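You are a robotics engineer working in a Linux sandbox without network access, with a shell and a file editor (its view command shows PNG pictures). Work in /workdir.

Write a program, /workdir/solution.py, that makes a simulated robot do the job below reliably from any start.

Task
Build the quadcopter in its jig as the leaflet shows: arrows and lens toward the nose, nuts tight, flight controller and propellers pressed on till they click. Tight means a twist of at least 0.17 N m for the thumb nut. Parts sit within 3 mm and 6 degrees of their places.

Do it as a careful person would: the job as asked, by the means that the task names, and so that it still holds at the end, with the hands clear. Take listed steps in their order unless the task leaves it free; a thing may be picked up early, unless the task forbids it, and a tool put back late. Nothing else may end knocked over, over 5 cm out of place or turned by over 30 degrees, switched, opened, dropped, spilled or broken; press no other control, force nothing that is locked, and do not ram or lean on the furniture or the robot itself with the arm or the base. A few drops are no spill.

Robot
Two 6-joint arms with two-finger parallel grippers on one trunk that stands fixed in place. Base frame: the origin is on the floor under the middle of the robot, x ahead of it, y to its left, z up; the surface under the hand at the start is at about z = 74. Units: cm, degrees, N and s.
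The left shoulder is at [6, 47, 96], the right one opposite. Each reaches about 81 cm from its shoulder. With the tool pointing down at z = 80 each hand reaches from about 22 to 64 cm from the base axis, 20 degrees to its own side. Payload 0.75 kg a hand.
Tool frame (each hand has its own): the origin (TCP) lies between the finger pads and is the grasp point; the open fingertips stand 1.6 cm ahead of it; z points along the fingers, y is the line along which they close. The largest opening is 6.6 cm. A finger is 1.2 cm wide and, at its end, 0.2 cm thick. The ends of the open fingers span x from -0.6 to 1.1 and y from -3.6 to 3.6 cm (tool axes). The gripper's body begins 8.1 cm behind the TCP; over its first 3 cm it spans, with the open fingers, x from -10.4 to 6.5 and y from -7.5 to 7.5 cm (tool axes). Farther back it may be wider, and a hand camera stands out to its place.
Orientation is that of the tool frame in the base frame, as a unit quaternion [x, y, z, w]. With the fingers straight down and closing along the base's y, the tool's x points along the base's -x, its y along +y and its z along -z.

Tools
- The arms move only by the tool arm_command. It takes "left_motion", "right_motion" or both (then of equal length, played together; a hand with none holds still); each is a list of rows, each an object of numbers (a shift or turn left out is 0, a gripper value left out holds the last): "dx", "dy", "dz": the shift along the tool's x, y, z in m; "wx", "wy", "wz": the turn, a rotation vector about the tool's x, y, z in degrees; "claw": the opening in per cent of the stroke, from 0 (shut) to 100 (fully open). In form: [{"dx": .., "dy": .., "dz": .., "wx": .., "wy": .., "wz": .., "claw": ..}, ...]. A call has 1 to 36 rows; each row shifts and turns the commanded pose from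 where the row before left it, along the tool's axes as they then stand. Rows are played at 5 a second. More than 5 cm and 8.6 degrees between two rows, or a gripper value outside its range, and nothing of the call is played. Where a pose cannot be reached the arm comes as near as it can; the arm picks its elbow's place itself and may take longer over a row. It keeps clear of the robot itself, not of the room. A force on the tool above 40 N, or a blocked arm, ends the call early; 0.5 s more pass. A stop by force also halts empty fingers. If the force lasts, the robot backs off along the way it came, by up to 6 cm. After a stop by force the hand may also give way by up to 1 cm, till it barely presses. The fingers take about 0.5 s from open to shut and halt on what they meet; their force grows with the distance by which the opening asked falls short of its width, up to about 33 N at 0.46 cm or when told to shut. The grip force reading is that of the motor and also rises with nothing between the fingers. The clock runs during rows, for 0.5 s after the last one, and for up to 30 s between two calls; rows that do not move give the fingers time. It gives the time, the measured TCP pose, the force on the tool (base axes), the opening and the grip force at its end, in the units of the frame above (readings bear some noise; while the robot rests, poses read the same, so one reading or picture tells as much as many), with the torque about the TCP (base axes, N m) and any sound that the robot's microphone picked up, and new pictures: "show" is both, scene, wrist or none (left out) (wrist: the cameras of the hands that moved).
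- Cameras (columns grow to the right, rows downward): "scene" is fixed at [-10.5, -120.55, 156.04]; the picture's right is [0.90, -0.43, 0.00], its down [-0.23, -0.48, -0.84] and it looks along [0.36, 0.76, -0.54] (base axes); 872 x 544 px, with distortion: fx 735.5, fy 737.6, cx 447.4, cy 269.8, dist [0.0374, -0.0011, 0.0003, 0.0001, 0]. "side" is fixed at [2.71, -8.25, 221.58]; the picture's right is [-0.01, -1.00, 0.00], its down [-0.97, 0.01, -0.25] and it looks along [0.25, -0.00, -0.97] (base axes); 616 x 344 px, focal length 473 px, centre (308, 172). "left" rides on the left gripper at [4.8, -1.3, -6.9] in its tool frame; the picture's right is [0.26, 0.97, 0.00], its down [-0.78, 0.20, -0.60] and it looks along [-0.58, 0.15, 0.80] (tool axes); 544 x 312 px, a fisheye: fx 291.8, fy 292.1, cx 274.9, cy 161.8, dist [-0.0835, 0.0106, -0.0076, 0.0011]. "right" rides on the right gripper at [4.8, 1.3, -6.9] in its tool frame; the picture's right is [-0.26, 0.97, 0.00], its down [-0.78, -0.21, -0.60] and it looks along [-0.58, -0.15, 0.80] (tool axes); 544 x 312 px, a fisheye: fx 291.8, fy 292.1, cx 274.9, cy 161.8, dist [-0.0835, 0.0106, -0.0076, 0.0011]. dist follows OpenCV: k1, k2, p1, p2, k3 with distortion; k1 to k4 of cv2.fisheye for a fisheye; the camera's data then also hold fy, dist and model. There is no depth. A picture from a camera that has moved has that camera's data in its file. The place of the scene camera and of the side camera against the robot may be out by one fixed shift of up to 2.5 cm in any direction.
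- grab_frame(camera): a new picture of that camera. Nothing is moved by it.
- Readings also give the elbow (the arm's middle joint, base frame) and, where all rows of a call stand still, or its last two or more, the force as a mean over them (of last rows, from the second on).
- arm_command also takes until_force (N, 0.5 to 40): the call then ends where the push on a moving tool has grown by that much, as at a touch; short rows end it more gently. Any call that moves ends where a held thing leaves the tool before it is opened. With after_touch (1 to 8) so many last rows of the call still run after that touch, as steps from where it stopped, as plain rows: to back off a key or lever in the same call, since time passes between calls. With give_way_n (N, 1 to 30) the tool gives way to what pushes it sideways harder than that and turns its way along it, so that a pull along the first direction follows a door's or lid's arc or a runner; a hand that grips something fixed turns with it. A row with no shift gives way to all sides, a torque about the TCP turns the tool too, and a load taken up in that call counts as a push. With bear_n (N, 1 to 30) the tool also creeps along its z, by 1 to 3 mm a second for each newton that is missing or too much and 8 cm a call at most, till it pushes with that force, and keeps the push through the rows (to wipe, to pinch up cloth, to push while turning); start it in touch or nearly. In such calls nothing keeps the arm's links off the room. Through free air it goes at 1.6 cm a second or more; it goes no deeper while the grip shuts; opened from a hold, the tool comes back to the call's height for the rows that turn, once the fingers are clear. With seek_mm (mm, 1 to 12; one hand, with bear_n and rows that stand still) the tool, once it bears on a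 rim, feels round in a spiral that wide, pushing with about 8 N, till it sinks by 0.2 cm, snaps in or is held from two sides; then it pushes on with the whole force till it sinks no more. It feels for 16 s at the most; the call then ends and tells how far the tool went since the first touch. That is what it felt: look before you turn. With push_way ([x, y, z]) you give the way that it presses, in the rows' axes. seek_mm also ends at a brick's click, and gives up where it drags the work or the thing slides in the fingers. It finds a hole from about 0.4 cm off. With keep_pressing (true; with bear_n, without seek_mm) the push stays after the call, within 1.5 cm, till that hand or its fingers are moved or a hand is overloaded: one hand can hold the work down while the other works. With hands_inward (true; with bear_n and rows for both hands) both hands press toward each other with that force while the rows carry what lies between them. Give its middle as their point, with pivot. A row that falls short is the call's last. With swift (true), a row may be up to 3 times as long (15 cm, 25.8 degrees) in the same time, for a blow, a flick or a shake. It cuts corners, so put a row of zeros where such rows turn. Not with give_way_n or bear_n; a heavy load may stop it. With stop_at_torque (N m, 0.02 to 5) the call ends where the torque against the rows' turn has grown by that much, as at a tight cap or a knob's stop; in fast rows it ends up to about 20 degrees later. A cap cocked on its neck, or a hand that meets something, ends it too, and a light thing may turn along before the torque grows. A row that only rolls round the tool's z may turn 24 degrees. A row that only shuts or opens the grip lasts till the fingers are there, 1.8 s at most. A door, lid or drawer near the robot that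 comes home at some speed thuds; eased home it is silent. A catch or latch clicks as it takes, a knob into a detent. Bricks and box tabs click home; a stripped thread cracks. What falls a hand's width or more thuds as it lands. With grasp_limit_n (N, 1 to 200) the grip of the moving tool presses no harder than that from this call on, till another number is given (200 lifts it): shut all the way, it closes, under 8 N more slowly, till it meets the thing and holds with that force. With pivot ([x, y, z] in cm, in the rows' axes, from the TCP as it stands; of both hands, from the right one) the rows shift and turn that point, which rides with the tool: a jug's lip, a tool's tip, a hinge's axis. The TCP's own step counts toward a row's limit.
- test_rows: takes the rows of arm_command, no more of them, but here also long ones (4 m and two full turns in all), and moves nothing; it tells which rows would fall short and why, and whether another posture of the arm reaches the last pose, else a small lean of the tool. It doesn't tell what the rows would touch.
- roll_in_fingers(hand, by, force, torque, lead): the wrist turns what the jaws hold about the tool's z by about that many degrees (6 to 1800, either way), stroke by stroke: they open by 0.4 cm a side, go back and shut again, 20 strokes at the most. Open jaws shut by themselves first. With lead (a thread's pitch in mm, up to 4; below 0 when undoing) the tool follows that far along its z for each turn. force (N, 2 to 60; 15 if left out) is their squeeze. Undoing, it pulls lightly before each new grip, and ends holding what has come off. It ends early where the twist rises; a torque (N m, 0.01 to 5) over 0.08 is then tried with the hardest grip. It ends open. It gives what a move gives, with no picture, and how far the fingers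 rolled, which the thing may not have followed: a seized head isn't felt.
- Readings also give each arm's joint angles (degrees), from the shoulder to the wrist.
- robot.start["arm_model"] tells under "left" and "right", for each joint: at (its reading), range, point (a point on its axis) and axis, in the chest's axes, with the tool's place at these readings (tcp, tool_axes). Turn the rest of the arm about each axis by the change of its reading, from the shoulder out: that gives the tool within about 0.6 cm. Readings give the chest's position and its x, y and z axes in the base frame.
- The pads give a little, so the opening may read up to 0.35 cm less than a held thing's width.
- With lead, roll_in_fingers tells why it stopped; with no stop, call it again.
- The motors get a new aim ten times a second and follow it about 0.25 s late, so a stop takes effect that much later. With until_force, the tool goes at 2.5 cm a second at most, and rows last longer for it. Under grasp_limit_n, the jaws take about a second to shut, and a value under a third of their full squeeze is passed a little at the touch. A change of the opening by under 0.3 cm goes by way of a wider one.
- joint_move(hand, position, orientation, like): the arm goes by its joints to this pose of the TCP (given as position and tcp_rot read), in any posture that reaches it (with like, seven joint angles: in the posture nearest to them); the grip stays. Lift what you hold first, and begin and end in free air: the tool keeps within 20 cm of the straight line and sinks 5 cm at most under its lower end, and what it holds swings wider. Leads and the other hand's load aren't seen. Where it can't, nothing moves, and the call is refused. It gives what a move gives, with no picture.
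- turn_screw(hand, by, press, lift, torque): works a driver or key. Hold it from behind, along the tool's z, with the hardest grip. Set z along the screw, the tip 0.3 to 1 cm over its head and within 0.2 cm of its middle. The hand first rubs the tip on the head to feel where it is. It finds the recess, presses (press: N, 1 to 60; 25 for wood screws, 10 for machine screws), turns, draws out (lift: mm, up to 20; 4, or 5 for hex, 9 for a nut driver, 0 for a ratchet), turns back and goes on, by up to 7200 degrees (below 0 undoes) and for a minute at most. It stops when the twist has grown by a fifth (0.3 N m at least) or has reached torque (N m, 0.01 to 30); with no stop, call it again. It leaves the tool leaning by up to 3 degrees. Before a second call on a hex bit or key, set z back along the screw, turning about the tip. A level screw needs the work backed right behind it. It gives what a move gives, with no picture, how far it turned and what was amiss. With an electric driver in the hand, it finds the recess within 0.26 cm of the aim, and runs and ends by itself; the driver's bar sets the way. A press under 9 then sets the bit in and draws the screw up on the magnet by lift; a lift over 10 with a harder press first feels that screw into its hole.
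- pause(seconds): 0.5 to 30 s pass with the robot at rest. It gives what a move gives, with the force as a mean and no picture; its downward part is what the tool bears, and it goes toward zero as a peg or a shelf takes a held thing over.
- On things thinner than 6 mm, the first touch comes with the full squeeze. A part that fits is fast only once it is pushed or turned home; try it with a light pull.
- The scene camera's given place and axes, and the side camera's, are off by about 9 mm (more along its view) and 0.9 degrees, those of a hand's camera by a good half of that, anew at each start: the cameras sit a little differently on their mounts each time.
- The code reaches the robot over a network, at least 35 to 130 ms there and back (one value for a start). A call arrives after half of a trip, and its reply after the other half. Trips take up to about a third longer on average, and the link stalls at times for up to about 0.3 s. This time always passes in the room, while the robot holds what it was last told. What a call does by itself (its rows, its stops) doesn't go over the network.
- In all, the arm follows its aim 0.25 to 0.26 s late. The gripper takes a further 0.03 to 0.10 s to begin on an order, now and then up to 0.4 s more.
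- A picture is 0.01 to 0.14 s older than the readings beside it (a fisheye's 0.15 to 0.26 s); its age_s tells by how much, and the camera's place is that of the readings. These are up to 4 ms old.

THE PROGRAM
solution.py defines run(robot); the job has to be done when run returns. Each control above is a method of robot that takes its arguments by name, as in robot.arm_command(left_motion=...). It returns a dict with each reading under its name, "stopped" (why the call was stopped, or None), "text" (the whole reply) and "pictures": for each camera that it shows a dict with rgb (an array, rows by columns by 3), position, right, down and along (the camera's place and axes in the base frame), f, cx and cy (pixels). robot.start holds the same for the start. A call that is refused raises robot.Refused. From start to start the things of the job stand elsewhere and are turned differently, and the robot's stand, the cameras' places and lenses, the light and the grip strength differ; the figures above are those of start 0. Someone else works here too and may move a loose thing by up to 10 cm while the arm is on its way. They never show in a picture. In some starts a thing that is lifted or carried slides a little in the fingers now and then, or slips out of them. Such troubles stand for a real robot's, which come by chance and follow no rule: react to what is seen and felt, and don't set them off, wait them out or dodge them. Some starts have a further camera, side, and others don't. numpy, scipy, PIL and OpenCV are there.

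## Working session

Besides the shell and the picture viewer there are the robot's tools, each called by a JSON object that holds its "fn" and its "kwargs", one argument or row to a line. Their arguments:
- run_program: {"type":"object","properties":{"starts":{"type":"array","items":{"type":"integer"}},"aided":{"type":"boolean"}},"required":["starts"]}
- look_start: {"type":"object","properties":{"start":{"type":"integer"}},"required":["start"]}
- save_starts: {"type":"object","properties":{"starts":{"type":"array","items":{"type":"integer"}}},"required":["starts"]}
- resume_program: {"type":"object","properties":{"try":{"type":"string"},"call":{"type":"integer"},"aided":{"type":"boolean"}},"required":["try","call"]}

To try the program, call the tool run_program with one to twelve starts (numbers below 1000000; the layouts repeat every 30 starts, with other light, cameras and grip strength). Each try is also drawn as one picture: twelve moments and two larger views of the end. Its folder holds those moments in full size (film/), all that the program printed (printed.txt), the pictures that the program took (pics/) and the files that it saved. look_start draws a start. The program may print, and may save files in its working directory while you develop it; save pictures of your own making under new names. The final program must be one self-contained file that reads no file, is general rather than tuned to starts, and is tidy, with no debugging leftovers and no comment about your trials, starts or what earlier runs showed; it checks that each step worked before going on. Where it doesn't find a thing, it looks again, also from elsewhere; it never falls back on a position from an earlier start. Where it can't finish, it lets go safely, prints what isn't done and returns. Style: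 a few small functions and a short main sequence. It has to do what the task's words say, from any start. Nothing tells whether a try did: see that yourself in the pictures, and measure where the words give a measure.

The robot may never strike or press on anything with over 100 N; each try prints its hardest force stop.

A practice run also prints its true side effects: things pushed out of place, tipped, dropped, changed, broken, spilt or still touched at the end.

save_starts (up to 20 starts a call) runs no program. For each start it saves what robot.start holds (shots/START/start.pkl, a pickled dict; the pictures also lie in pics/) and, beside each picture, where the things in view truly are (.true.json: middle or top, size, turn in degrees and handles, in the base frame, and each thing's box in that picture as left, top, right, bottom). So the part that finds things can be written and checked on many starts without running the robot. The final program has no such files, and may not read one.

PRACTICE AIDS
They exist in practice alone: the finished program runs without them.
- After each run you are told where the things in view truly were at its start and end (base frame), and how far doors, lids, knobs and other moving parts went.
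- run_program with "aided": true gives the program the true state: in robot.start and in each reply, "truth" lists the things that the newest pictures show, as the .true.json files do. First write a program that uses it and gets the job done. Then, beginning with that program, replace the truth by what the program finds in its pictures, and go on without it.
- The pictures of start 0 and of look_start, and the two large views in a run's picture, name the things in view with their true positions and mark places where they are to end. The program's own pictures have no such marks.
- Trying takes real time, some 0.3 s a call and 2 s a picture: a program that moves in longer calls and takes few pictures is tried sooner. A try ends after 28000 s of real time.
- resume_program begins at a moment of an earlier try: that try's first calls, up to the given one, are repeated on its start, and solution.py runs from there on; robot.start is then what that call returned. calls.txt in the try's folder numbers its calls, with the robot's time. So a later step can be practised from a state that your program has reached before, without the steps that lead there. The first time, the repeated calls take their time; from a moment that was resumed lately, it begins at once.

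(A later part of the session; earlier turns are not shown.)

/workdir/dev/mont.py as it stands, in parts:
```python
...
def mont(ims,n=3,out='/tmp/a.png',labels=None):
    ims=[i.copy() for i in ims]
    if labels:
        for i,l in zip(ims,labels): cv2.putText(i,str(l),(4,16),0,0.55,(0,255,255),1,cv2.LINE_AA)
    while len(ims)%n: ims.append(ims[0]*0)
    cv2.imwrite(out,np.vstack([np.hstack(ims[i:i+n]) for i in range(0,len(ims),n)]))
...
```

View /tmp/a.png

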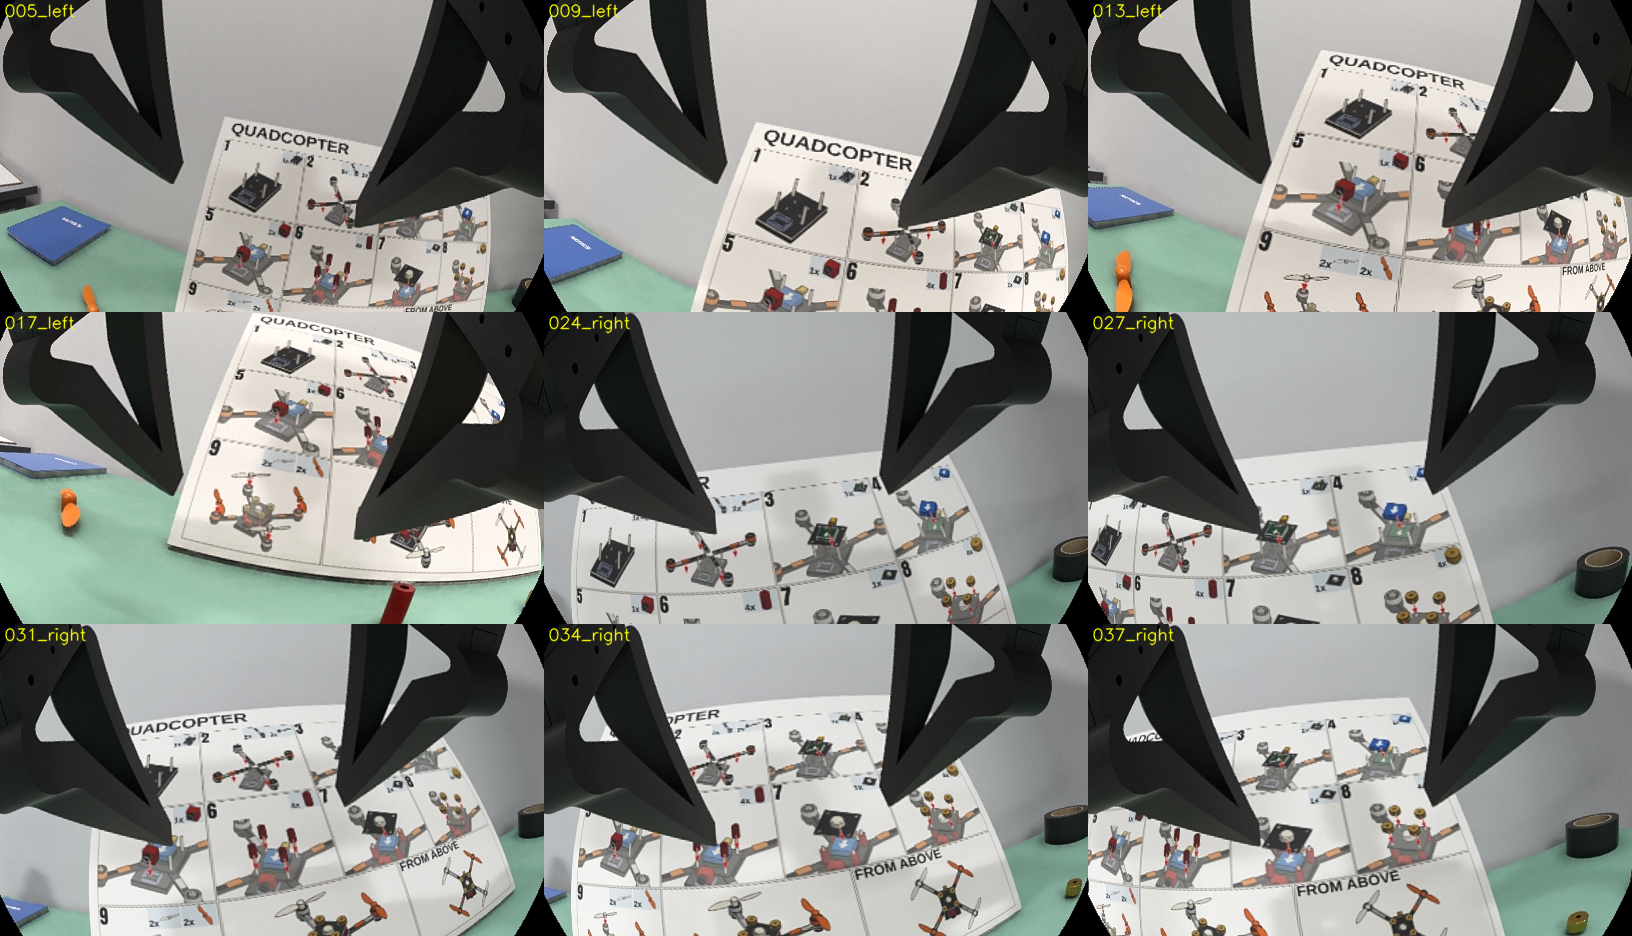

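```bash
cd /workdir; cat > dev/cam.py <<'EOF'
import numpy as np, cv2, json, pickle, glob
def load(f):
    c=json.load(open(f[:-4]+'.json')); c['rgb']=cv2.imread(f)[...,::-1].copy()
    for k in ('position','right','down','along'): c[k]=np.array(c[k],float)
    return c
def Rc(c):
    M=np.array([c['right'],c['down'],c['along']]).T
    u,_,v=np.linalg.svd(M); return u@v
def proj_c(c,X):
    x,y,z=X[...,0],X[...,1],X[...,2]
    if c.get('model')=='fisheye':
        r=np.hypot(x,y)+1e-12; t=np.arctan2(r,z); k=c['dist']; t2=t*t
        s=t*(1+t2*(k[0]+t2*(k[1]+t2*(k[2]+t2*k[3]))))/r; u,v=x*s,y*s
    else:
        u,v=x/z,y/z
        if 'dist' in c:
            k1,k2,p1,p2,k3=c['dist']; r2=u*u+v*v; g=1+r2*(k1+r2*(k2+r2*k3))
            u,v=u*g+2*p1*u*v+p2*(r2+2*u*u),v*g+p1*(r2+2*v*v)+2*p2*u*v
    return np.stack([u*c['f']+c['cx'],v*c.get('fy',c['f'])+c['cy']],-1)
def proj(c,P): return proj_c(c,(np.asarray(P,float)-c['position'])@Rc(c))
def ortho(c,x0,x1,y0,y1,res,z=74):
    X,Y=np.meshgrid(np.arange(x1,x0,-res),np.arange(y1,y0,-res),indexing='ij')
    uv=proj(c,np.stack([X,Y,X*0+z],-1)).astype(np.float32)
    return cv2.remap(c['rgb'],uv[...,0],uv[...,1],cv2.INTER_CUBIC)
def truth(s):
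    seen={}
    for f in glob.glob(f'/workdir/shots/{s}/pics/*.true.json'):
        for t in json.load(open(f))['things']: seen[(t['name'],tuple(t['centre']))]=t
    return list(seen.values())
EOF
python3 - <<'EOF'
import sys; sys.path.insert(0,'dev')
from cam import *; from mont import mont
ims=[]
for s in range(30):
    c=load(f'shots/{s}/pics/000_side.png'); im=ortho(c,18,85,-72,55,0.26)[...,::-1].copy()
    for y in (47,-47): cv2.circle(im,(int((55-y)/.26),int((85-6)/.26)),int(59/.26),(0,0,255),1)
    ims.append(im)
mont(ims[:16],4,'/tmp/a.png',range(16)); mont(ims[16:],4,'/tmp/b.png',range(16,30))
import collections
d=collections.defaultdict(list)
for s in range(30):
    for t in truth(s): d[t['name']].append(t['centre']+[t['tilt']])
for k,v in d.items():
    v=np.array(v); dl=np.hypot(v[:,0]-6,v[:,1]-47); dr=np.hypot(v[:,0]-6,v[:,1]+47)
    print(k,v.min(0),v.max(0),'near',np.minimum(dl,dr).min().round(),np.minimum(dl,dr).max().round(),'right-reach',(dr<58).mean().round(2),'left',(dl<58).mean().round(2),collections.Counter(v[:,3].astype(int).tolist()))
EOF
```

```text
orange motor arm [27.2  0.1 75.8  0. ] [64.7 56.1 76.3  7. ] near 23.0 70.0 right-reach 0.02 left 0.95 Counter({7: 34, 0: 15, 3: 11})
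silver motor arm [26.8  0.9 75.8  0. ] [72.5 51.  76.3  7. ] near 25.0 71.0 right-reach 0.0 left 0.87 Counter({7: 36, 0: 17, 3: 6, 5: 1})
power board [ 24.9 -43.2  74.8   0. ] [45.4  6.4 74.8  0. ] near 25.0 52.0 right-reach 0.97 left 0.1 Counter({0: 30})
nose camera [ 28.8 -47.7  75.4   0. ] [69.3  9.  75.4  0. ] near 30.0 72.0 right-reach 0.6 left 0.07 Counter({0: 30})
red spacer [ 26.2 -54.5  75.3   0. ] [72.9 21.9 75.8  0. ] near 21.0 73.0 right-reach 0.73 left 0.06 Counter({0: 120})
top plate [ 28.4 -60.9  74.7   0. ] [65.8  9.3 74.7  0. ] near 24.0 62.0 right-reach 0.9 left 0.03 Counter({0: 30})
orange propeller [ 30.5 -49.2  74.9   0. ] [76.1 48.2 75.   8. ] near 37.0 72.0 right-reach 0.25 left 0.32 Counter({0: 53, 1: 3, 2: 1, 8: 1, 7: 1, 3: 1})
white propeller [ 33.5 -55.2  74.9   0. ] [73.7 50.9 75.   1. ] near 32.0 72.0 right-reach 0.35 left 0.28 Counter({0: 59, 1: 1})
flight controller [ 26.8 -56.4  74.6   0. ] [72.5 13.4 74.6  0. ] near 27.0 72.0 right-reach 0.7 left 0.13 Counter({0: 30})
```

View /tmp/a.png

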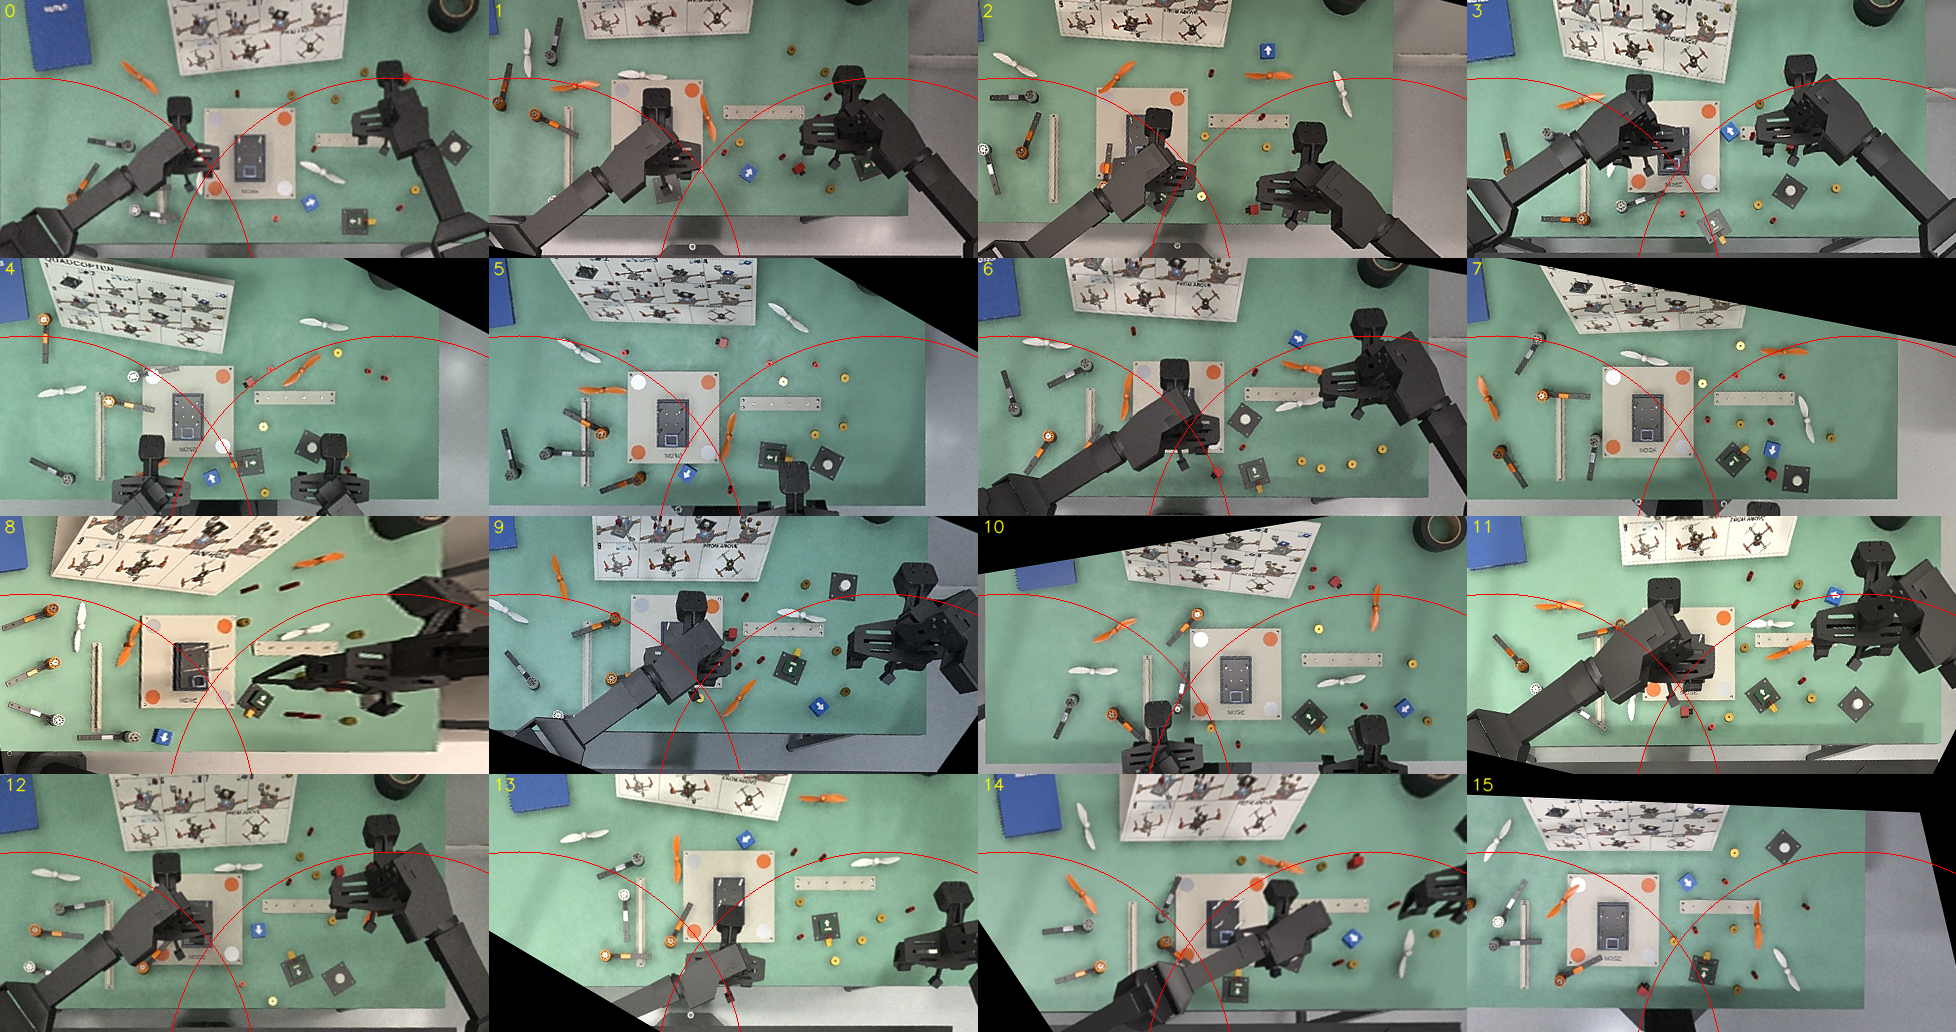

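```bash
cd /workdir; python3 - <<'EOF'
import sys; sys.path.insert(0,'dev')
from cam import *
for s in range(30):
    out=[]
    for t in truth(s):
        x,y,z=t['centre']; d=np.hypot(x-6,abs(y)-47)
        if d>66: out.append(f"{t['name'].split()[-1][:5]}({x:.0f},{y:.0f}) {d:.1f}")
    print(s,'; '.join(out))
EOF
```

```text
0 space(61,-5) 69.6
1 arm(72,38) 67.1
2 space(66,-6) 73.2; contr(72,-20) 71.7
3 
4 
5 camer(65,-5) 72.4; prope(72,-22) 70.0
6 space(65,14) 67.9
7 prope(60,8) 66.6
8 space(64,-7) 70.3; prope(72,-26) 69.0
9 space(62,-10) 67.2
10 arm(58,0) 70.0; space(73,-33) 68.3
11 
12 
13 prope(61,5) 68.7; prope(76,-32) 71.7; contr(66,-12) 69.0
14 prope(70,27) 67.3
15 contr(56,-2) 67.1
16 space(62,-9) 67.6
17 prope(60,-2) 69.7; contr(62,8) 68.1
18 
19 prope(60,5) 68.1
20 
21 prope(73,-23) 70.9
22 space(64,6) 71.3
23 
24 space(63,-3) 71.7
25 prope(74,-29) 70.0; prope(63,2) 72.3
26 prope(67,-20) 66.8
27 arm(64,6) 70.7
28 prope(61,10) 66.4; prope(73,35) 67.7
29 contr(63,-3) 71.8
```

View /tmp/b.png

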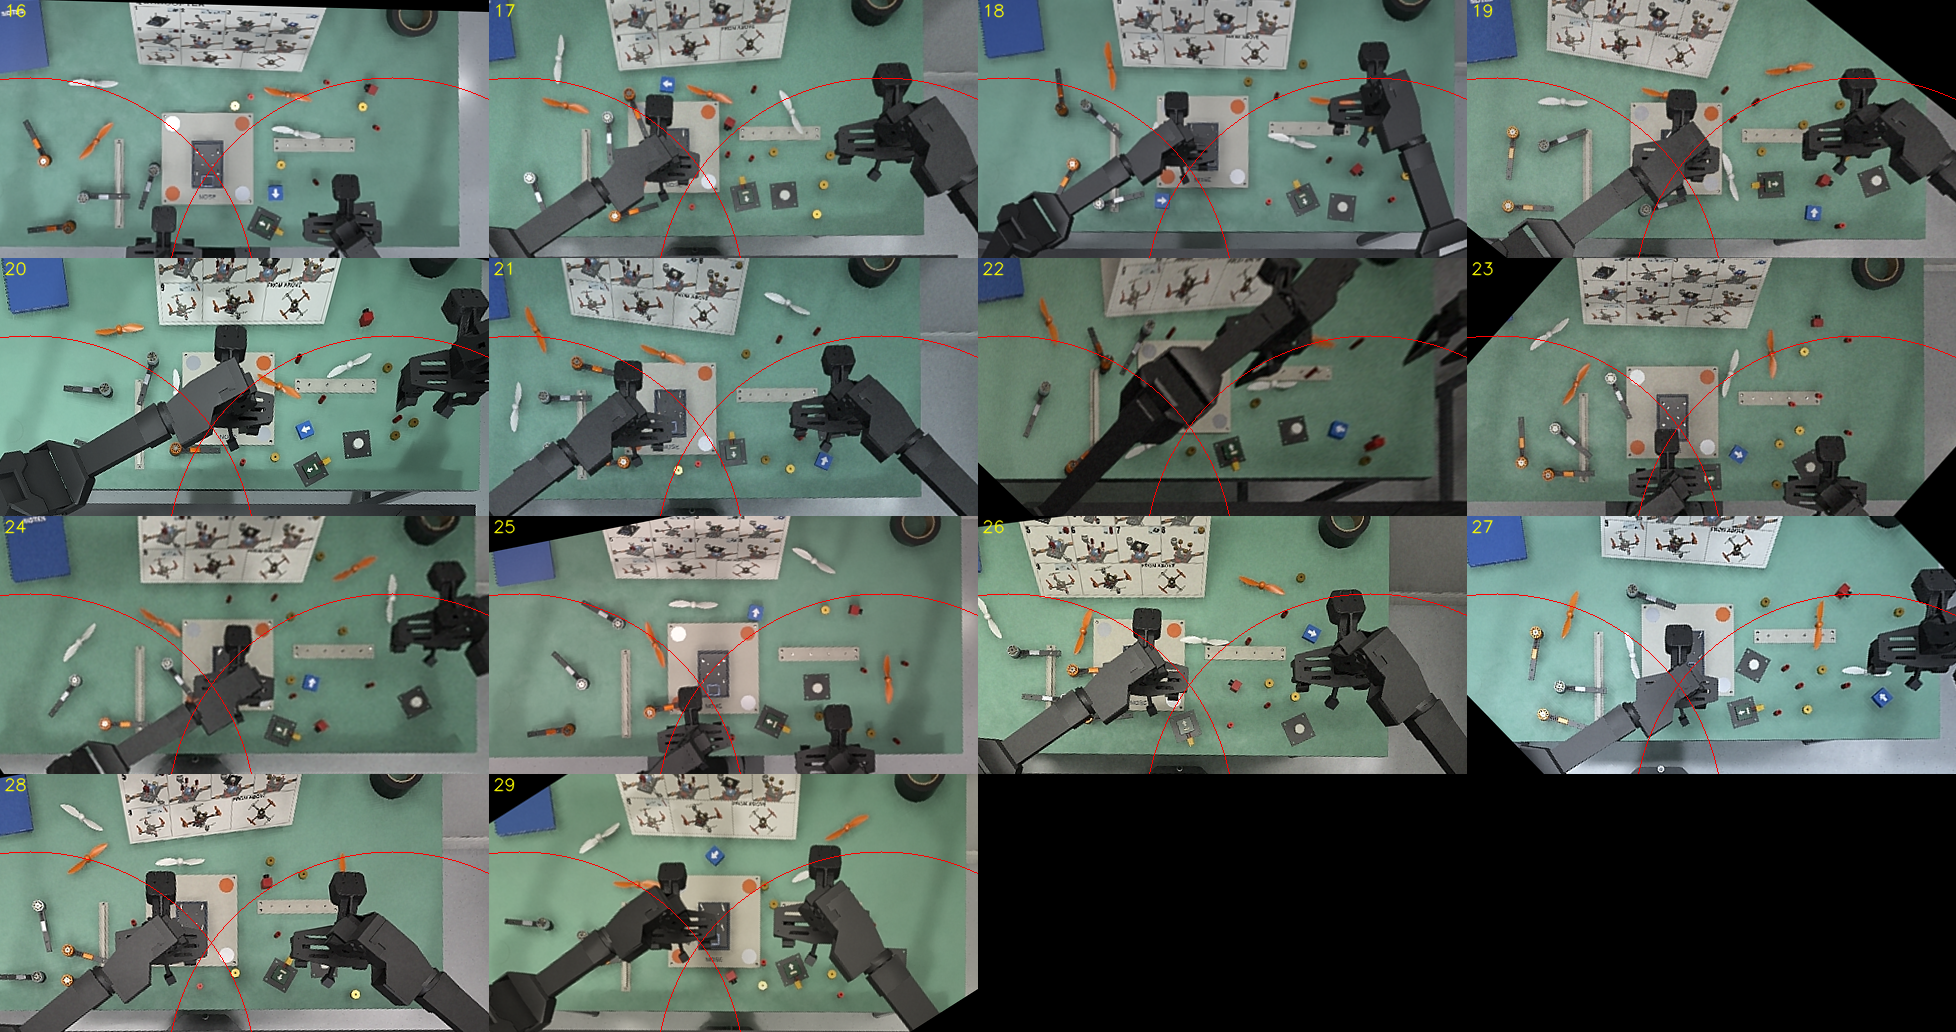

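```bash
cd /workdir; cat > dev/kin.py <<'EOF'
import numpy as np, pickle
from scipy.spatial.transform import Rotation as Rot
def rot(axis,deg):
    c,s=np.cos(np.radians(deg)),np.sin(np.radians(deg)); i='xyz'.index(axis); j,k=(i+1)%3,(i+2)%3
    M=np.eye(3); M[j,j]=M[k,k]=c; M[k,j]=s; M[j,k]=-s; return M
def pose(p=(0,0,0),R=None):
    T=np.eye(4); T[:3,3]=p
    if R is not None: T[:3,:3]=R
    return T
inv=np.linalg.inv
SH={'left':np.array([6,47,96.]),'right':np.array([6,-47,96.])}
SG={'left':np.array([-1,1,1,-1,1,-1.]),'right':np.ones(6)}
LO=np.array([-175,-104,2,-175,-105,-175.]); HI=np.array([175,70,178,175,126,175.])
def fk(h,q):
    R=rot('z',q[0])@rot('y',q[1]); p=SH[h]+R@[6,0,30]
    R=R@rot('y',q[2]-90); p=p+R@[30,0,0]
    R=R@rot('x',q[3])@rot('y',q[4]); p=p+R@[20,0,0]
    return pose(p,R@rot('x',q[5])@rot('y',90))
def ik(h,T):
    w=T[:3,3]-20*T[:3,2]-SH[h]; r=np.hypot(w[0],w[1]); d=np.linalg.norm(w); a=np.hypot(6,30); b=30
    if d>=a+b: return None
    q1=np.degrees(np.arctan2(w[1],w[0])); off=np.degrees(np.arctan2(6,30))
    bend=np.degrees(np.arccos((d*d-a*a-b*b)/(2*a*b)))
    q2=np.degrees(np.arctan2(r,w[2])-np.arccos((a*a+d*d-b*b)/(2*a*d)))-off; q3=bend+off
    M=(rot('z',q1)@rot('y',q2+q3-90)).T@T[:3,:3]@rot('y',-90)
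    q5=np.degrees(np.arccos(np.clip(M[0,0],-1,1))); q4=np.degrees(np.arctan2(M[1,0],-M[2,0])); q6=np.degrees(np.arctan2(M[0,1],M[0,2]))
    return np.array([q1,q2,q3,q4,q5,q6])
def readq(h,o): return np.delete(np.array(o[h+'_joint angles']),2)*SG[h]
def readT(h,o): return pose(o[h+'_position'],Rot.from_quat(o[h+'_tcp_rot']).as_matrix())
def aim(h,p,tilt=0,roll=0):
    az=np.degrees(np.arctan2(p[1]-SH[h][1],p[0]-SH[h][0]))
    return pose(p,rot('z',az)@rot('y',180-tilt)@rot('z',roll))
def rowsof(T0,Ts):
    out=[]
    for T in Ts:
        D=inv(T0)@T; w=Rot.from_matrix(D[:3,:3]).as_rotvec(degrees=True); d=D[:3,3]/100; T0=T
        out.append(dict(zip(('dx','dy','dz','wx','wy','wz'),map(float,[*d,*w]))))
    return out
class Arm:
    def __init__(s,robot,h):
        s.r=robot;s.h=h;s.q=ik(h,readT(h,robot.start));s.log=[]
    def goq(s,q,hold=0,**k):
        n=int(max(np.abs(q-s.q).max()/4,1)+0.999)
        while True:
            Ts=[fk(s.h,s.q+(q-s.q)*(i+1)/n) for i in range(n)]; rows=rowsof(fk(s.h,s.q),Ts)
            if all(np.linalg.norm([r['dx'],r['dy'],r['dz']])<.048 and np.linalg.norm([r['wx'],r['wy'],r['wz']])<8.4 for r in rows): break
            n+=1
        rows+=[{'dx':0.}]*hold
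        if 'claw' in k: rows[0]['claw']=k.pop('claw')
        for i in range(0,len(rows),36): o=s.r.arm_command(**{s.h+'_motion':rows[i:i+36]},**k)
        s.q=q.copy(); s.log.append(('go',q.copy(),{a:b for a,b in o.items() if a not in('pictures','text')})); return o
    def go(s,T,**k):
        q=ik(s.h,T)
        if q is None or (q<LO).any() or (q>HI).any(): print('unreach',T[:3,3],q); return None
        return s.goq(q,**k)
    def pic(s,tag=''):
        g=s.r.grab_frame(camera=s.h); s.log.append(('pic',tag,g['pictures'][s.h],g.get('truth')))
if __name__=='__main__':
    for s in range(5):
        st=pickle.load(open(f'/workdir/shots/{s}/start.pkl','rb'))
        for h in SH:
            m=st['arm_model'][h]; q=np.delete(m['at'],2)*SG[h]; T=fk(h,q)
            print(np.round(T[:3,3]-np.array(m['tcp'])-[0,0,96],2),np.abs(T[:3,:3].T-m['tool_axes']).max().round(4),(ik(h,readT(h,st))-q).round(2))
EOF
python3 dev/kin.py
sed '/^if __name__/,$d' dev/kin.py > solution.py; cat >> solution.py <<'EOF'
def run(robot):
    L,Rr=Arm(robot,'left'),Arm(robot,'right')
    L.go(aim('left',[30,40,100]))
    def view(A,c,z,tilts,rolls,tag,**k):
        for t in tilts:
            for r in rolls:
                if A.go(aim(A.h,[c[0],c[1],z],t,r),hold=2,**k): A.pic(tag)
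    def up(A):
        T=fk(A.h,A.q); T[2,3]=max(T[2,3],92); A.go(T)
    # jig
    J=(45.2,-10)
    view(Rr,J,95,[0],[-60,0,60,120],'jig'); view(Rr,J,86,[0],[150,90,30,-30,-90,-150],'jig'); view(Rr,J,85,[25],[-60,0,60],'jig')
    view(Rr,(41,-12),84,[0],[40,-40],'jig')
    up(Rr)
    for tag,c,z in [('fc',(33.2,-23.6),78),('pb',(28.4,-36.1),78.5),('spacer',(31.6,-46.4),79),('top',(47.4,-60.9),78),('oprop',(54.6,-46.6),78.5),('cam',(64.3,-47.7),79),('nut',(35,-52),79)]:
        Rr.go(aim('right',[c[0],c[1],86],10))
        view(Rr,c,z,[10],[-120,-30,60,150],tag); view(Rr,c,z+1,[35],[0],tag)
        Rr.go(aim('right',[c[0],c[1],86],10))
    Rr.go(aim('right',[35,-40,95]))
    for cl in (100,60,30,15,0,100):
        Rr.goq(Rr.q,hold=6,claw=cl); Rr.pic('claw%d'%cl)
    for tag,c,z in [('arm',(38.1,34.8),81),('arm',(48.6,27.8),81),('arm',(33,18),82)]:
        L.go(aim('left',[c[0],c[1],88],0))
        view(L,c,z,[0],[-120,-60,0,60,120],tag); view(L,c,z+1,[35],[0],tag)
        L.go(aim('left',[c[0],c[1],88],0))
    view(L,(44,-8),88,[40],[-30,0,30],'jig')
    L.go(aim('left',[30,40,100]))
    # stiction with jig in view
    for p,t in (([45,-12,88],5),([36,-36,88],0)):
        Rr.go(aim('right',p,t),hold=2); q0=Rr.q.copy()
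        for j in range(6):
            for d in (3,0,-3,0):
                q=q0.copy(); q[j]+=d; Rr.goq(q,hold=2)
                if p[0]==45 and d==0: Rr.pic('stic%d'%j)
    pickle.dump({'left':L.log,'right':Rr.log},open('log.pkl','wb'))
EOF
```

```text
[ 0.01 -0.03 -0.05] 0.0009 [-0.01 -0.13  0.14  0.06 -0.02 -0.07]
[ 0.03  0.01 -0.03] 0.0009 [ 0.03 -0.09  0.08 -0.04  0.04  0.07]
[ 0.01 -0.04 -0.05] 0.0009 [-0.01 -0.09  0.05  0.07  0.06 -0.03]
[ 0.02  0.03 -0.03] 0.0008 [-0.02 -0.09  0.05 -0.01 -0.04 -0.01]
[ 0.02 -0.03 -0.05] 0.0009 [-0.03 -0.19  0.22  0.05 -0.12 -0.1 ]
[ 0.02  0.04 -0.03] 0.0008 [ 0.05 -0.11  0.04 -0.05 -0.02  0.06]
[ 0.01 -0.03 -0.05] 0.0008 [-0.03 -0.08  0.07  0.1  -0.03 -0.1 ]
[ 0.02  0.02 -0.03] 0.0009 [-0.02 -0.05 -0.01 -0.02  0.07 -0.04]
[ 0.02 -0.04 -0.04] 0.0008 [-0.03 -0.1   0.08  0.08  0.02 -0.14]
[ 0.03  0.03 -0.03] 0.0009 [ 0.05 -0.12  0.12 -0.04 -0.07  0.04]
```

{"fn": "run_program", "kwargs": {
  "starts": [0]
}}

```text
start 0: the program ran to its end; ended at 512 s after 233 calls; force stops 0; side effects: none; picture: runs/005_start0/film.png
truly, at the start (base frame, cm): orange motor arm middle [38.1, 34.8, 75.8], turned 149.0 degrees; silver motor arm middle [30.1, 16.3, 76.3], turned 80.0 degrees; orange motor arm middle [36.8, 18.7, 76.3], turned 94.0 degrees; silver motor arm middle [48.6, 27.8, 75.8], turned -101.0 degrees; power board middle [28.4, -36.1, 74.8], turned 180.0 degrees; nose camera middle [64.3, -47.7, 75.4], turned -128.0 degrees; red spacer middle [29.1, -14.6, 75.3], turned 91.0 degrees; red spacer middle [46.9, -24.5, 75.3], turned 97.0 degrees; red spacer middle [61.3, -4.8, 75.3], turned -32.0 degrees; red spacer middle [31.6, -46.4, 75.3], turned 108.0 degrees; top plate middle [47.4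, -60.9, 74.7], turned 50.0 degrees; orange propeller middle [65.9, 20.4, 74.9], turned 138.0 degrees; white propeller middle [41.0, -26.8, 74.9], turned -26.0 degrees; orange propeller middle [54.6, -46.6, 74.9], turned 142.0 degrees; white propeller middle [41.7, 4.8, 74.9], turned 90.0 degrees; flight controller middle [33.2, -23.6, 74.6], turned 28.0 degrees
truly, at the end (base frame, cm): orange motor arm middle [38.1, 34.8, 75.8], turned 149.0 degrees; silver motor arm middle [30.1, 16.3, 76.3], turned 80.0 degrees; orange motor arm middle [36.8, 18.7, 76.3], turned 94.0 degrees; silver motor arm middle [48.6, 27.8, 75.8], turned -101.0 degrees; power board middle [28.4, -36.1, 74.8], turned 180.0 degrees; nose camera middle [65.8, -48.6, 75.4], turned -100.0 degrees; red spacer middle [29.1, -14.6, 75.3], turned 91.0 degrees; red spacer middle [46.9, -24.5, 75.3], turned 97.0 degrees; red spacer middle [61.3, -4.8, 75.3], turned -32.0 degrees; red spacer middle [31.6, -46.4, 75.3], turned 108.0 degrees; top plate middle [54.2, -59.5, 74.7], turned 48.0 degrees; orange propeller middle [65.9, 20.4, 74.9], turned 138.0 degrees; white propeller middle [41.0, -26.8, 74.9], turned -26.0 degrees; orange propeller middle [54.6, -46.6, 74.9], turned 142.0 degrees; white propeller middle [41.7, 4.8, 74.9], turned 90.0 degrees; flight controller middle [33.2, -23.6, 74.6], turned 28.0 degrees
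unreach [ 33.2 -23.6  79. ] [  40.70521674   15.17079367  143.79652724  180.           13.96732092
 -180.        ]
unreach [ 28.4 -36.1  79.5] [  25.94788532    4.4622906   165.70373676 -180.           25.16602735
 -180.        ]
unreach [ 31.6 -46.4  80. ] [   1.34262403    2.96334425  164.34208497  180.           22.30542923
 -180.        ]
unreach [ 47.4 -60.9  79. ] [ -18.55941448   22.78535435  127.10551555  180.            4.8908699
 -180.        ]
unreach [ 35. -52.  80.] [  -9.78240703    6.5115132   156.84400414 -180.           18.35551733
  180.        ]
unreach [38.1 34.8 82. ] [-20.80991034   6.40395337 146.72398384 180.           8.12793721
 180.        ]
unreach [33. 18. 83.] [ -47.04540849   10.79396831  135.51937981 -180.            1.31334812
  180.        ]
```

```bash
cd /workdir; d=$(ls -d runs/* | tail -1); echo $d; ls $d; python3 - <<EOF
import sys; sys.path.insert(0,'dev')
import pickle,cv2,numpy as np; from mont import mont
lg=pickle.load(open('$d/log.pkl','rb'))
P=[(e[1],e[2]) for h in ('right','left') for e in lg[h] if e[0]=='pic']
print([(i,t) for i,(t,_) in enumerate(P)])
f=lambda ids:([P[i][1]['rgb'][::-1,::-1,::-1] for i in ids])
ids=[i for i,(t,_) in enumerate(P) if t=='jig'][:16]
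mont(f(ids),4,'/tmp/a.png',ids)
EOF
```

```text
runs/005_start0
calls.txt
film
film.png
log.pkl
pics
printed.txt
solution.py
[(0, 'jig'), (1, 'jig'), (2, 'jig'), (3, 'jig'), (4, 'jig'), (5, 'jig'), (6, 'jig'), (7, 'jig'), (8, 'jig'), (9, 'jig'), (10, 'jig'), (11, 'jig'), (12, 'jig'), (13, 'jig'), (14, 'jig'), (15, 'fc'), (16, 'fc'), (17, 'fc'), (18, 'fc'), (19, 'pb'), (20, 'pb'), (21, 'pb'), (22, 'pb'), (23, 'spacer'), (24, 'spacer'), (25, 'spacer'), (26, 'spacer'), (27, 'top'), (28, 'top'), (29, 'top'), (30, 'top'), (31, 'oprop'), (32, 'oprop'), (33, 'oprop'), (34, 'oprop'), (35, 'oprop'), (36, 'cam'), (37, 'cam'), (38, 'cam'), (39, 'cam'), (40, 'cam'), (41, 'nut'), (42, 'nut'), (43, 'nut'), (44, 'nut'), (45, 'claw100'), (46, 'claw60'), (47, 'claw30'), (48, 'claw15'), (49, 'claw0'), (50, 'claw100'), (51, 'stic0'), (52, 'stic0'), (53, 'stic1'), (54, 'stic1'), (55, 'stic2'), (56, 'stic2'), (57, 'stic3'), (58, 'stic3'), (59, 'stic4'), (60, 'stic4'), (61, 'stic5'), (62, 'stic5'), (63, 'arm'), (64, 'arm'), (65, 'arm'), (66, 'arm'), (67, 'arm'), (68, 'arm'), (69, 'arm'), (70, 'arm'), (71, 'arm'), (72, 'arm'), (73, 'arm'), (74, 'arm'), (75, 'arm'), (76, 'arm'), (77, 'arm'), (78, 'arm'), (79, 'jig'), (80, 'jig'), (81, 'jig')]
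```

View /tmp/a.png

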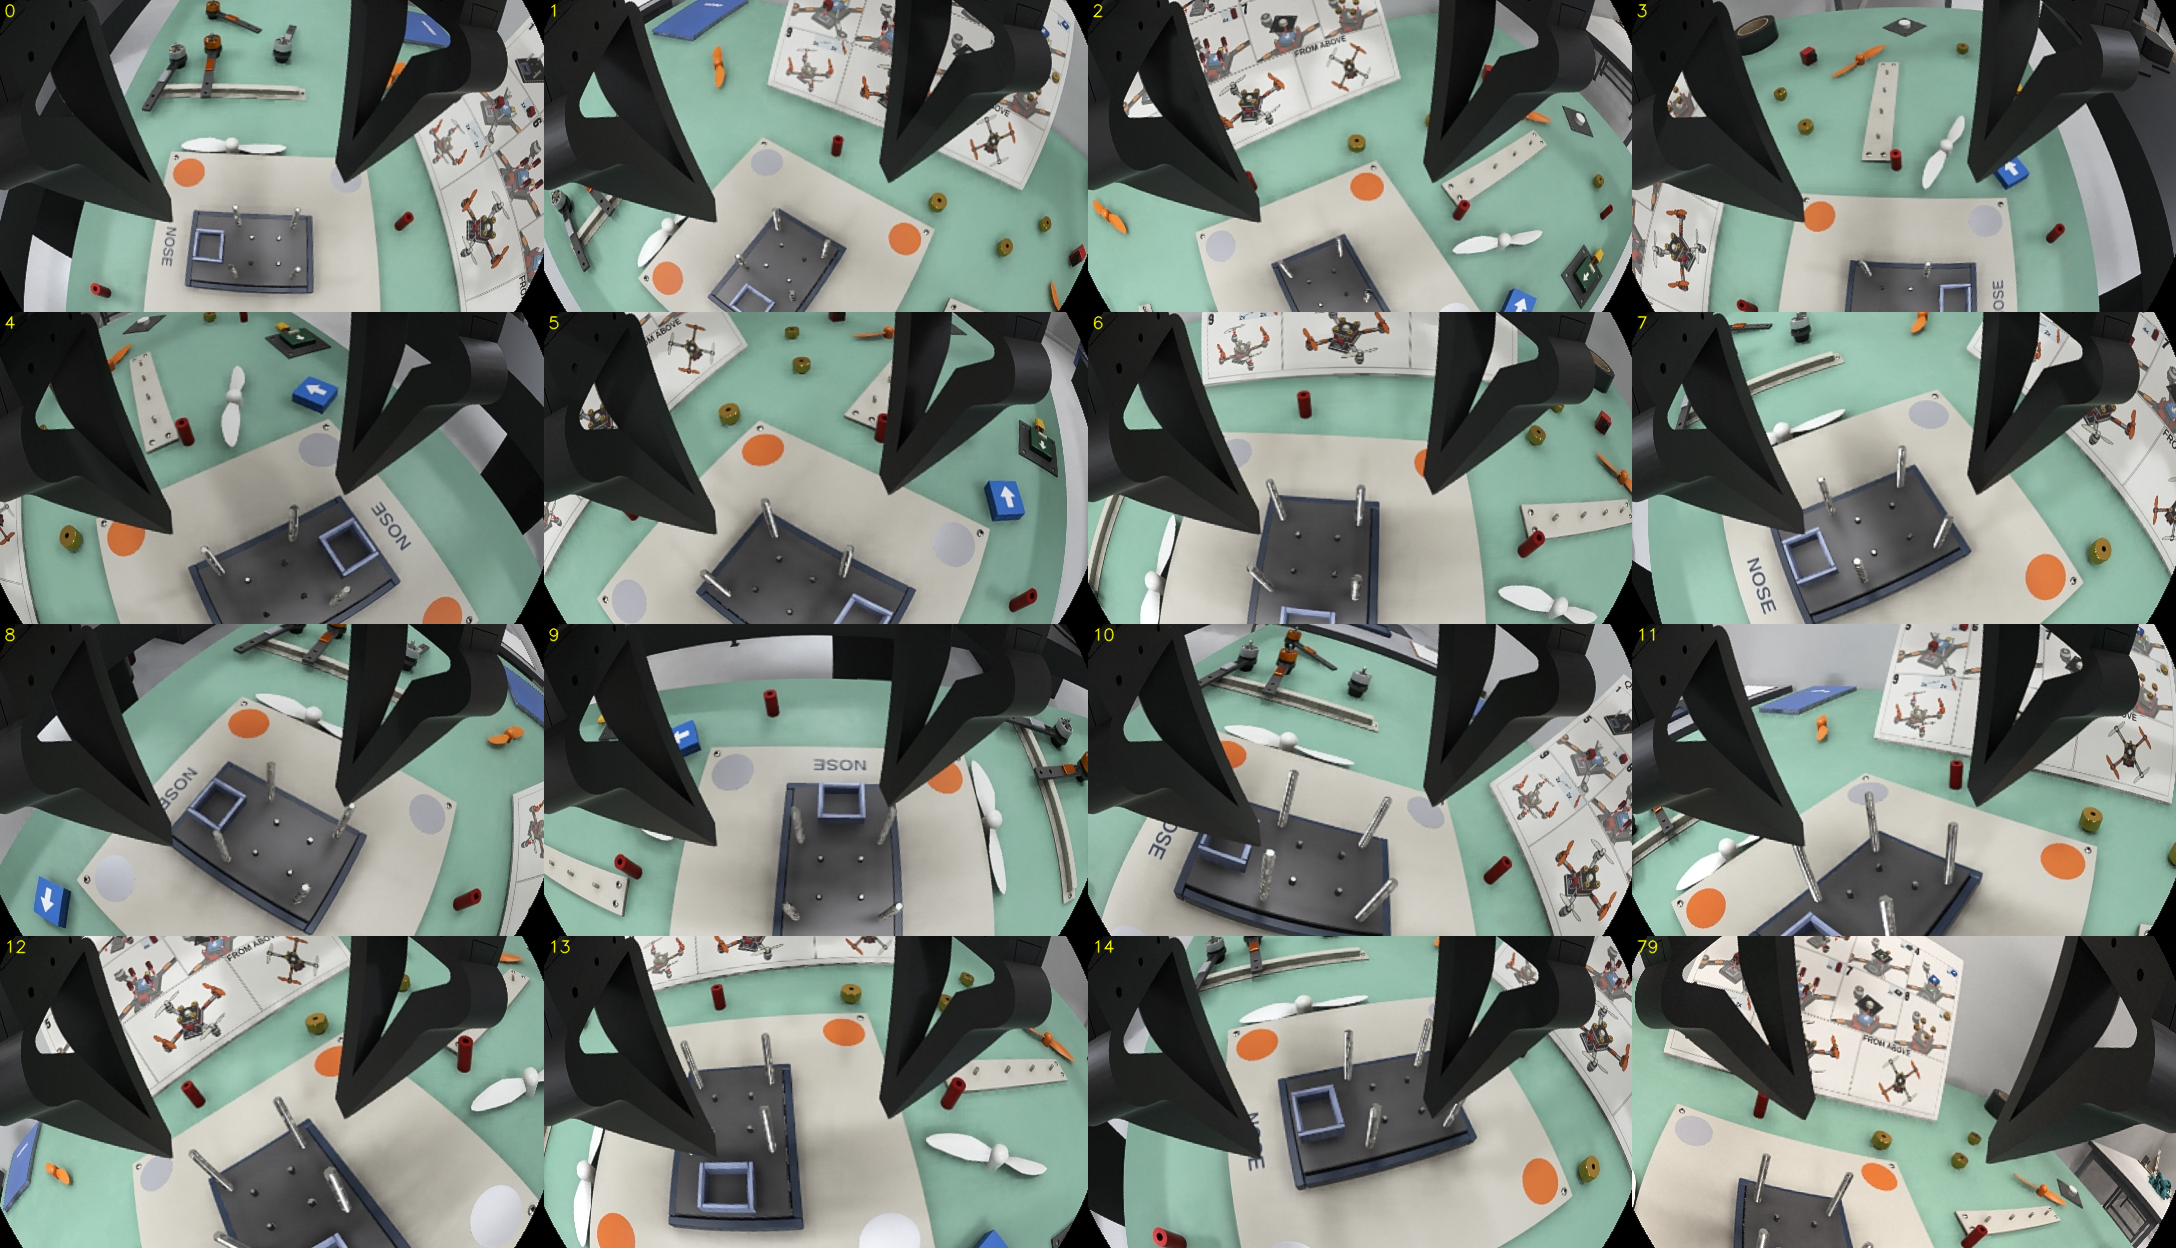

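```bash
cd /workdir; cat > dev/v5.py <<'EOF'
import sys; sys.path.insert(0,'/workdir/dev')
import pickle,cv2,numpy as np; from mont import mont
lg=pickle.load(open('/workdir/runs/005_start0/log.pkl','rb'))
P=[]
for h in ('right','left'):
    for e in lg[h]:
        if e[0]=='go': last=e
        else: P.append((e[1],e[2],h,last[1],last[2]))
EOF
python3 - <<EOF
import sys; sys.path.insert(0,'dev')
from v5 import *
f=lambda ids:([P[i][1]['rgb'][::-1,::-1,::-1] for i in ids])
ids=[15,17,19,21,23,27,31,33,35,36,38,40,42,47,49,65]
mont(f(ids),4,'/tmp/a.png',ids)
from kin import *
for e in lg['right'][-62:]:
    if e[0]=='go': print((e[1]-readq('right',e[2])).round(1),e[2]['right_contact_force'],e[2]['right_wrist_torque'])
EOF
```

```text
[-1.4  1.4 -3.4  1.   1.5  0.5] [-6.0, -6.8, -0.9] [-0.02, 0.04, 0.04]
[-1.4  1.2 -3.   1.   1.4  0.5] [-6.7, -6.7, -0.3] [0.03, -0.05, -0.04]
[-1.2  1.1 -2.9  0.9  1.5  0.5] [-3.9, -3.1, 0.9] [-0.08, 0.04, -0.04]
[-1.2  0.8 -2.4  0.8  1.1  0.7] [-5.9, -5.1, 0.9] [0.0, -0.09, 0.02]
[-1.2  0.7 -2.5  0.8  1.3  0.7] [-5.6, -6.3, 0.0] [-0.02, -0.09, -0.05]
[-1.2  1.2 -2.4  1.1  1.2  0.4] [-1.5, -2.2, 1.9] [-0.06, -0.01, -0.02]
[-1.2 -0.6 -2.4  1.1  1.1  0.5] [2.9, 1.0, -3.9] [0.1, -0.01, 0.03]
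[-1.2 -0.2 -2.4  0.9  1.2  0.8] [7.1, 6.0, -0.9] [-0.02, 0.11, 0.04]
[-1.2  1.  -2.4  1.   1.3  0.8] [-2.7, -1.7, 1.8] [-0.04, 0.13, 0.0]
[-1.2  0.8 -1.4  1.   1.   0.8] [-0.4, 0.8, 2.7] [0.01, -0.04, 0.02]
[-1.2  0.8 -3.1  1.   1.4  0.8] [-5.4, -5.1, -1.0] [0.04, -0.07, 0.02]
[-1.2  0.8 -3.9  0.9  1.8  0.8] [-4.8, -3.3, -2.3] [0.06, -0.04, 0.02]
[-1.2  0.8 -2.4  1.   1.4  0.8] [3.3, 3.6, 1.0] [0.01, 0.01, -0.01]
[-1.2  0.8 -2.6  1.4  1.3  0.7] [1.0, -0.1, 0.2] [-0.02, -0.08, 0.08]
[-1.2  0.8 -2.7  1.   1.3  0.7] [0.3, 0.5, -0.2] [0.0, -0.08, -0.02]
[-1.2  0.8 -2.7  0.9  1.1  0.8] [-1.9, -0.6, -0.6] [0.03, 0.07, -0.05]
[-1.2  0.8 -2.6  1.4  1.2  0.8] [-1.3, -1.5, 0.3] [-0.07, 0.02, 0.05]
[-1.2  0.8 -2.6  1.2  1.4  0.7] [-4.5, -2.6, 0.1] [-0.02, -0.02, -0.03]
[-1.2  0.7 -2.6  1.   1.2  0.7] [-3.7, -3.0, 0.1] [-0.09, -0.03, 0.02]
[-1.2  0.7 -2.5  1.   0.7  0.7] [-5.8, -5.9, -0.3] [-0.05, 0.03, 0.04]
[-1.2  0.7 -2.4  1.   0.9  0.7] [-5.9, -5.5, -1.2] [0.02, -0.08, -0.07]
[-1.2  0.7 -2.4  1.   1.3  1. ] [-0.7, -0.3, 0.5] [-0.04, 0.04, 0.02]
[-1.2  0.7 -2.4  0.9  0.9  0.4] [-3.7, -4.0, 0.3] [0.0, -0.09, -0.08]
[-1.2  0.7 -2.4  1.   1.   0.4] [-1.0, -0.5, 0.4] [-0.01, 0.09, -0.04]
[-1.2  0.7 -2.4  1.1  1.   1. ] [0.6, 0.7, 0.1] [-0.02, -0.01, 0.08]
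[-0.6 -0.4 -0.4  0.7  0.7  1.4] [5.3, 2.8, -1.5] [-0.04, 0.07, -0.07]
[ 0.  -0.3 -0.5  0.8  0.7  1.4] [4.5, 1.2, -1.1] [0.0, 0.04, -0.04]
[-0.8 -0.4 -0.5  0.8  0.7  1.4] [4.5, 2.1, -2.3] [-0.01, 0.07, 0.01]
[-0.6 -0.4 -0.4  0.7  0.7  1.4] [3.7, 1.5, -0.4] [-0.05, 0.06, -0.02]
[-0.2 -0.3 -0.5  0.8  0.8  1.4] [2.4, 0.4, -1.6] [-0.03, 0.03, -0.01]
[-0.2  0.3 -0.5  0.8  0.7  1.5] [-3.7, -1.9, 0.4] [-0.01, -0.06, 0.0]
[-0.2 -0.4 -0.5  0.5  0.8  1.6] [4.2, 1.6, -2.0] [-0.03, -0.09, -0.01]
[-0.2 -0.3 -0.5  0.5  0.4  1.6] [3.8, 0.8, -1.6] [0.09, -0.05, -0.03]
[-0.2  0.3 -0.5  0.8  0.5  1.3] [-2.5, -1.7, 0.9] [-0.04, -0.09, 0.04]
[-0.2  0.2  0.2  0.8  0.6  1.4] [1.5, 0.5, 1.6] [0.03, -0.11, -0.08]
[-0.2  0.2 -1.   0.5  0.6  1.4] [-4.6, -1.8, -0.6] [0.0, -0.07, -0.02]
[-0.2  0.2 -1.2  0.5  0.6  1.5] [-3.8, -1.5, -2.1] [0.09, -0.02, -0.08]
[-0.2  0.2 -0.7  0.6  1.   1.7] [4.3, 1.7, -0.4] [0.03, -0.1, 0.0]
[-0.2  0.2 -0.7  0.9  0.9  1.7] [2.0, 0.7, 0.3] [-0.05, -0.07, 0.07]
[-0.2  0.2 -0.7  0.4  0.6  1.7] [1.1, -1.0, -0.4] [0.04, 0.08, -0.03]
[-0.2  0.2 -0.7  0.2  0.6  1.7] [0.7, -0.5, -1.0] [0.04, 0.07, 0.05]
[-0.4  0.2 -0.7  1.2  0.5  1.2] [-2.2, -1.0, -0.3] [-0.06, -0.08, 0.06]
[-0.4  0.2 -0.7  1.   0.8  1.2] [-1.0, -0.4, -1.1] [0.04, -0.05, -0.03]
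[-0.4  0.2 -0.7  0.8  0.4  1.2] [-0.8, 0.4, -0.7] [-0.02, -0.07, -0.03]
[-0.4  0.2 -0.7  0.8  0.4  1.2] [0.1, -0.2, -0.2] [-0.02, 0.11, 0.04]
[-0.4  0.2 -0.7  0.8  0.8  1.2] [0.0, -0.2, -1.6] [-0.03, -0.1, 0.03]
[-0.4  0.2 -0.6  0.5  0.7  2.3] [-1.0, 0.0, -0.2] [-0.04, -0.08, 0.08]
[-0.4  0.2 -0.6  0.9  0.5  0.7] [-1.1, -1.1, -0.3] [0.06, -0.01, -0.13]
[-0.4  0.2 -0.6  0.5  0.9  1.3] [0.9, 0.3, -0.2] [0.0, 0.1, -0.1]
[-0.4  0.2 -0.6  0.5  0.5  2.1] [-2.6, -1.3, -0.6] [0.03, -0.07, 0.06]
```

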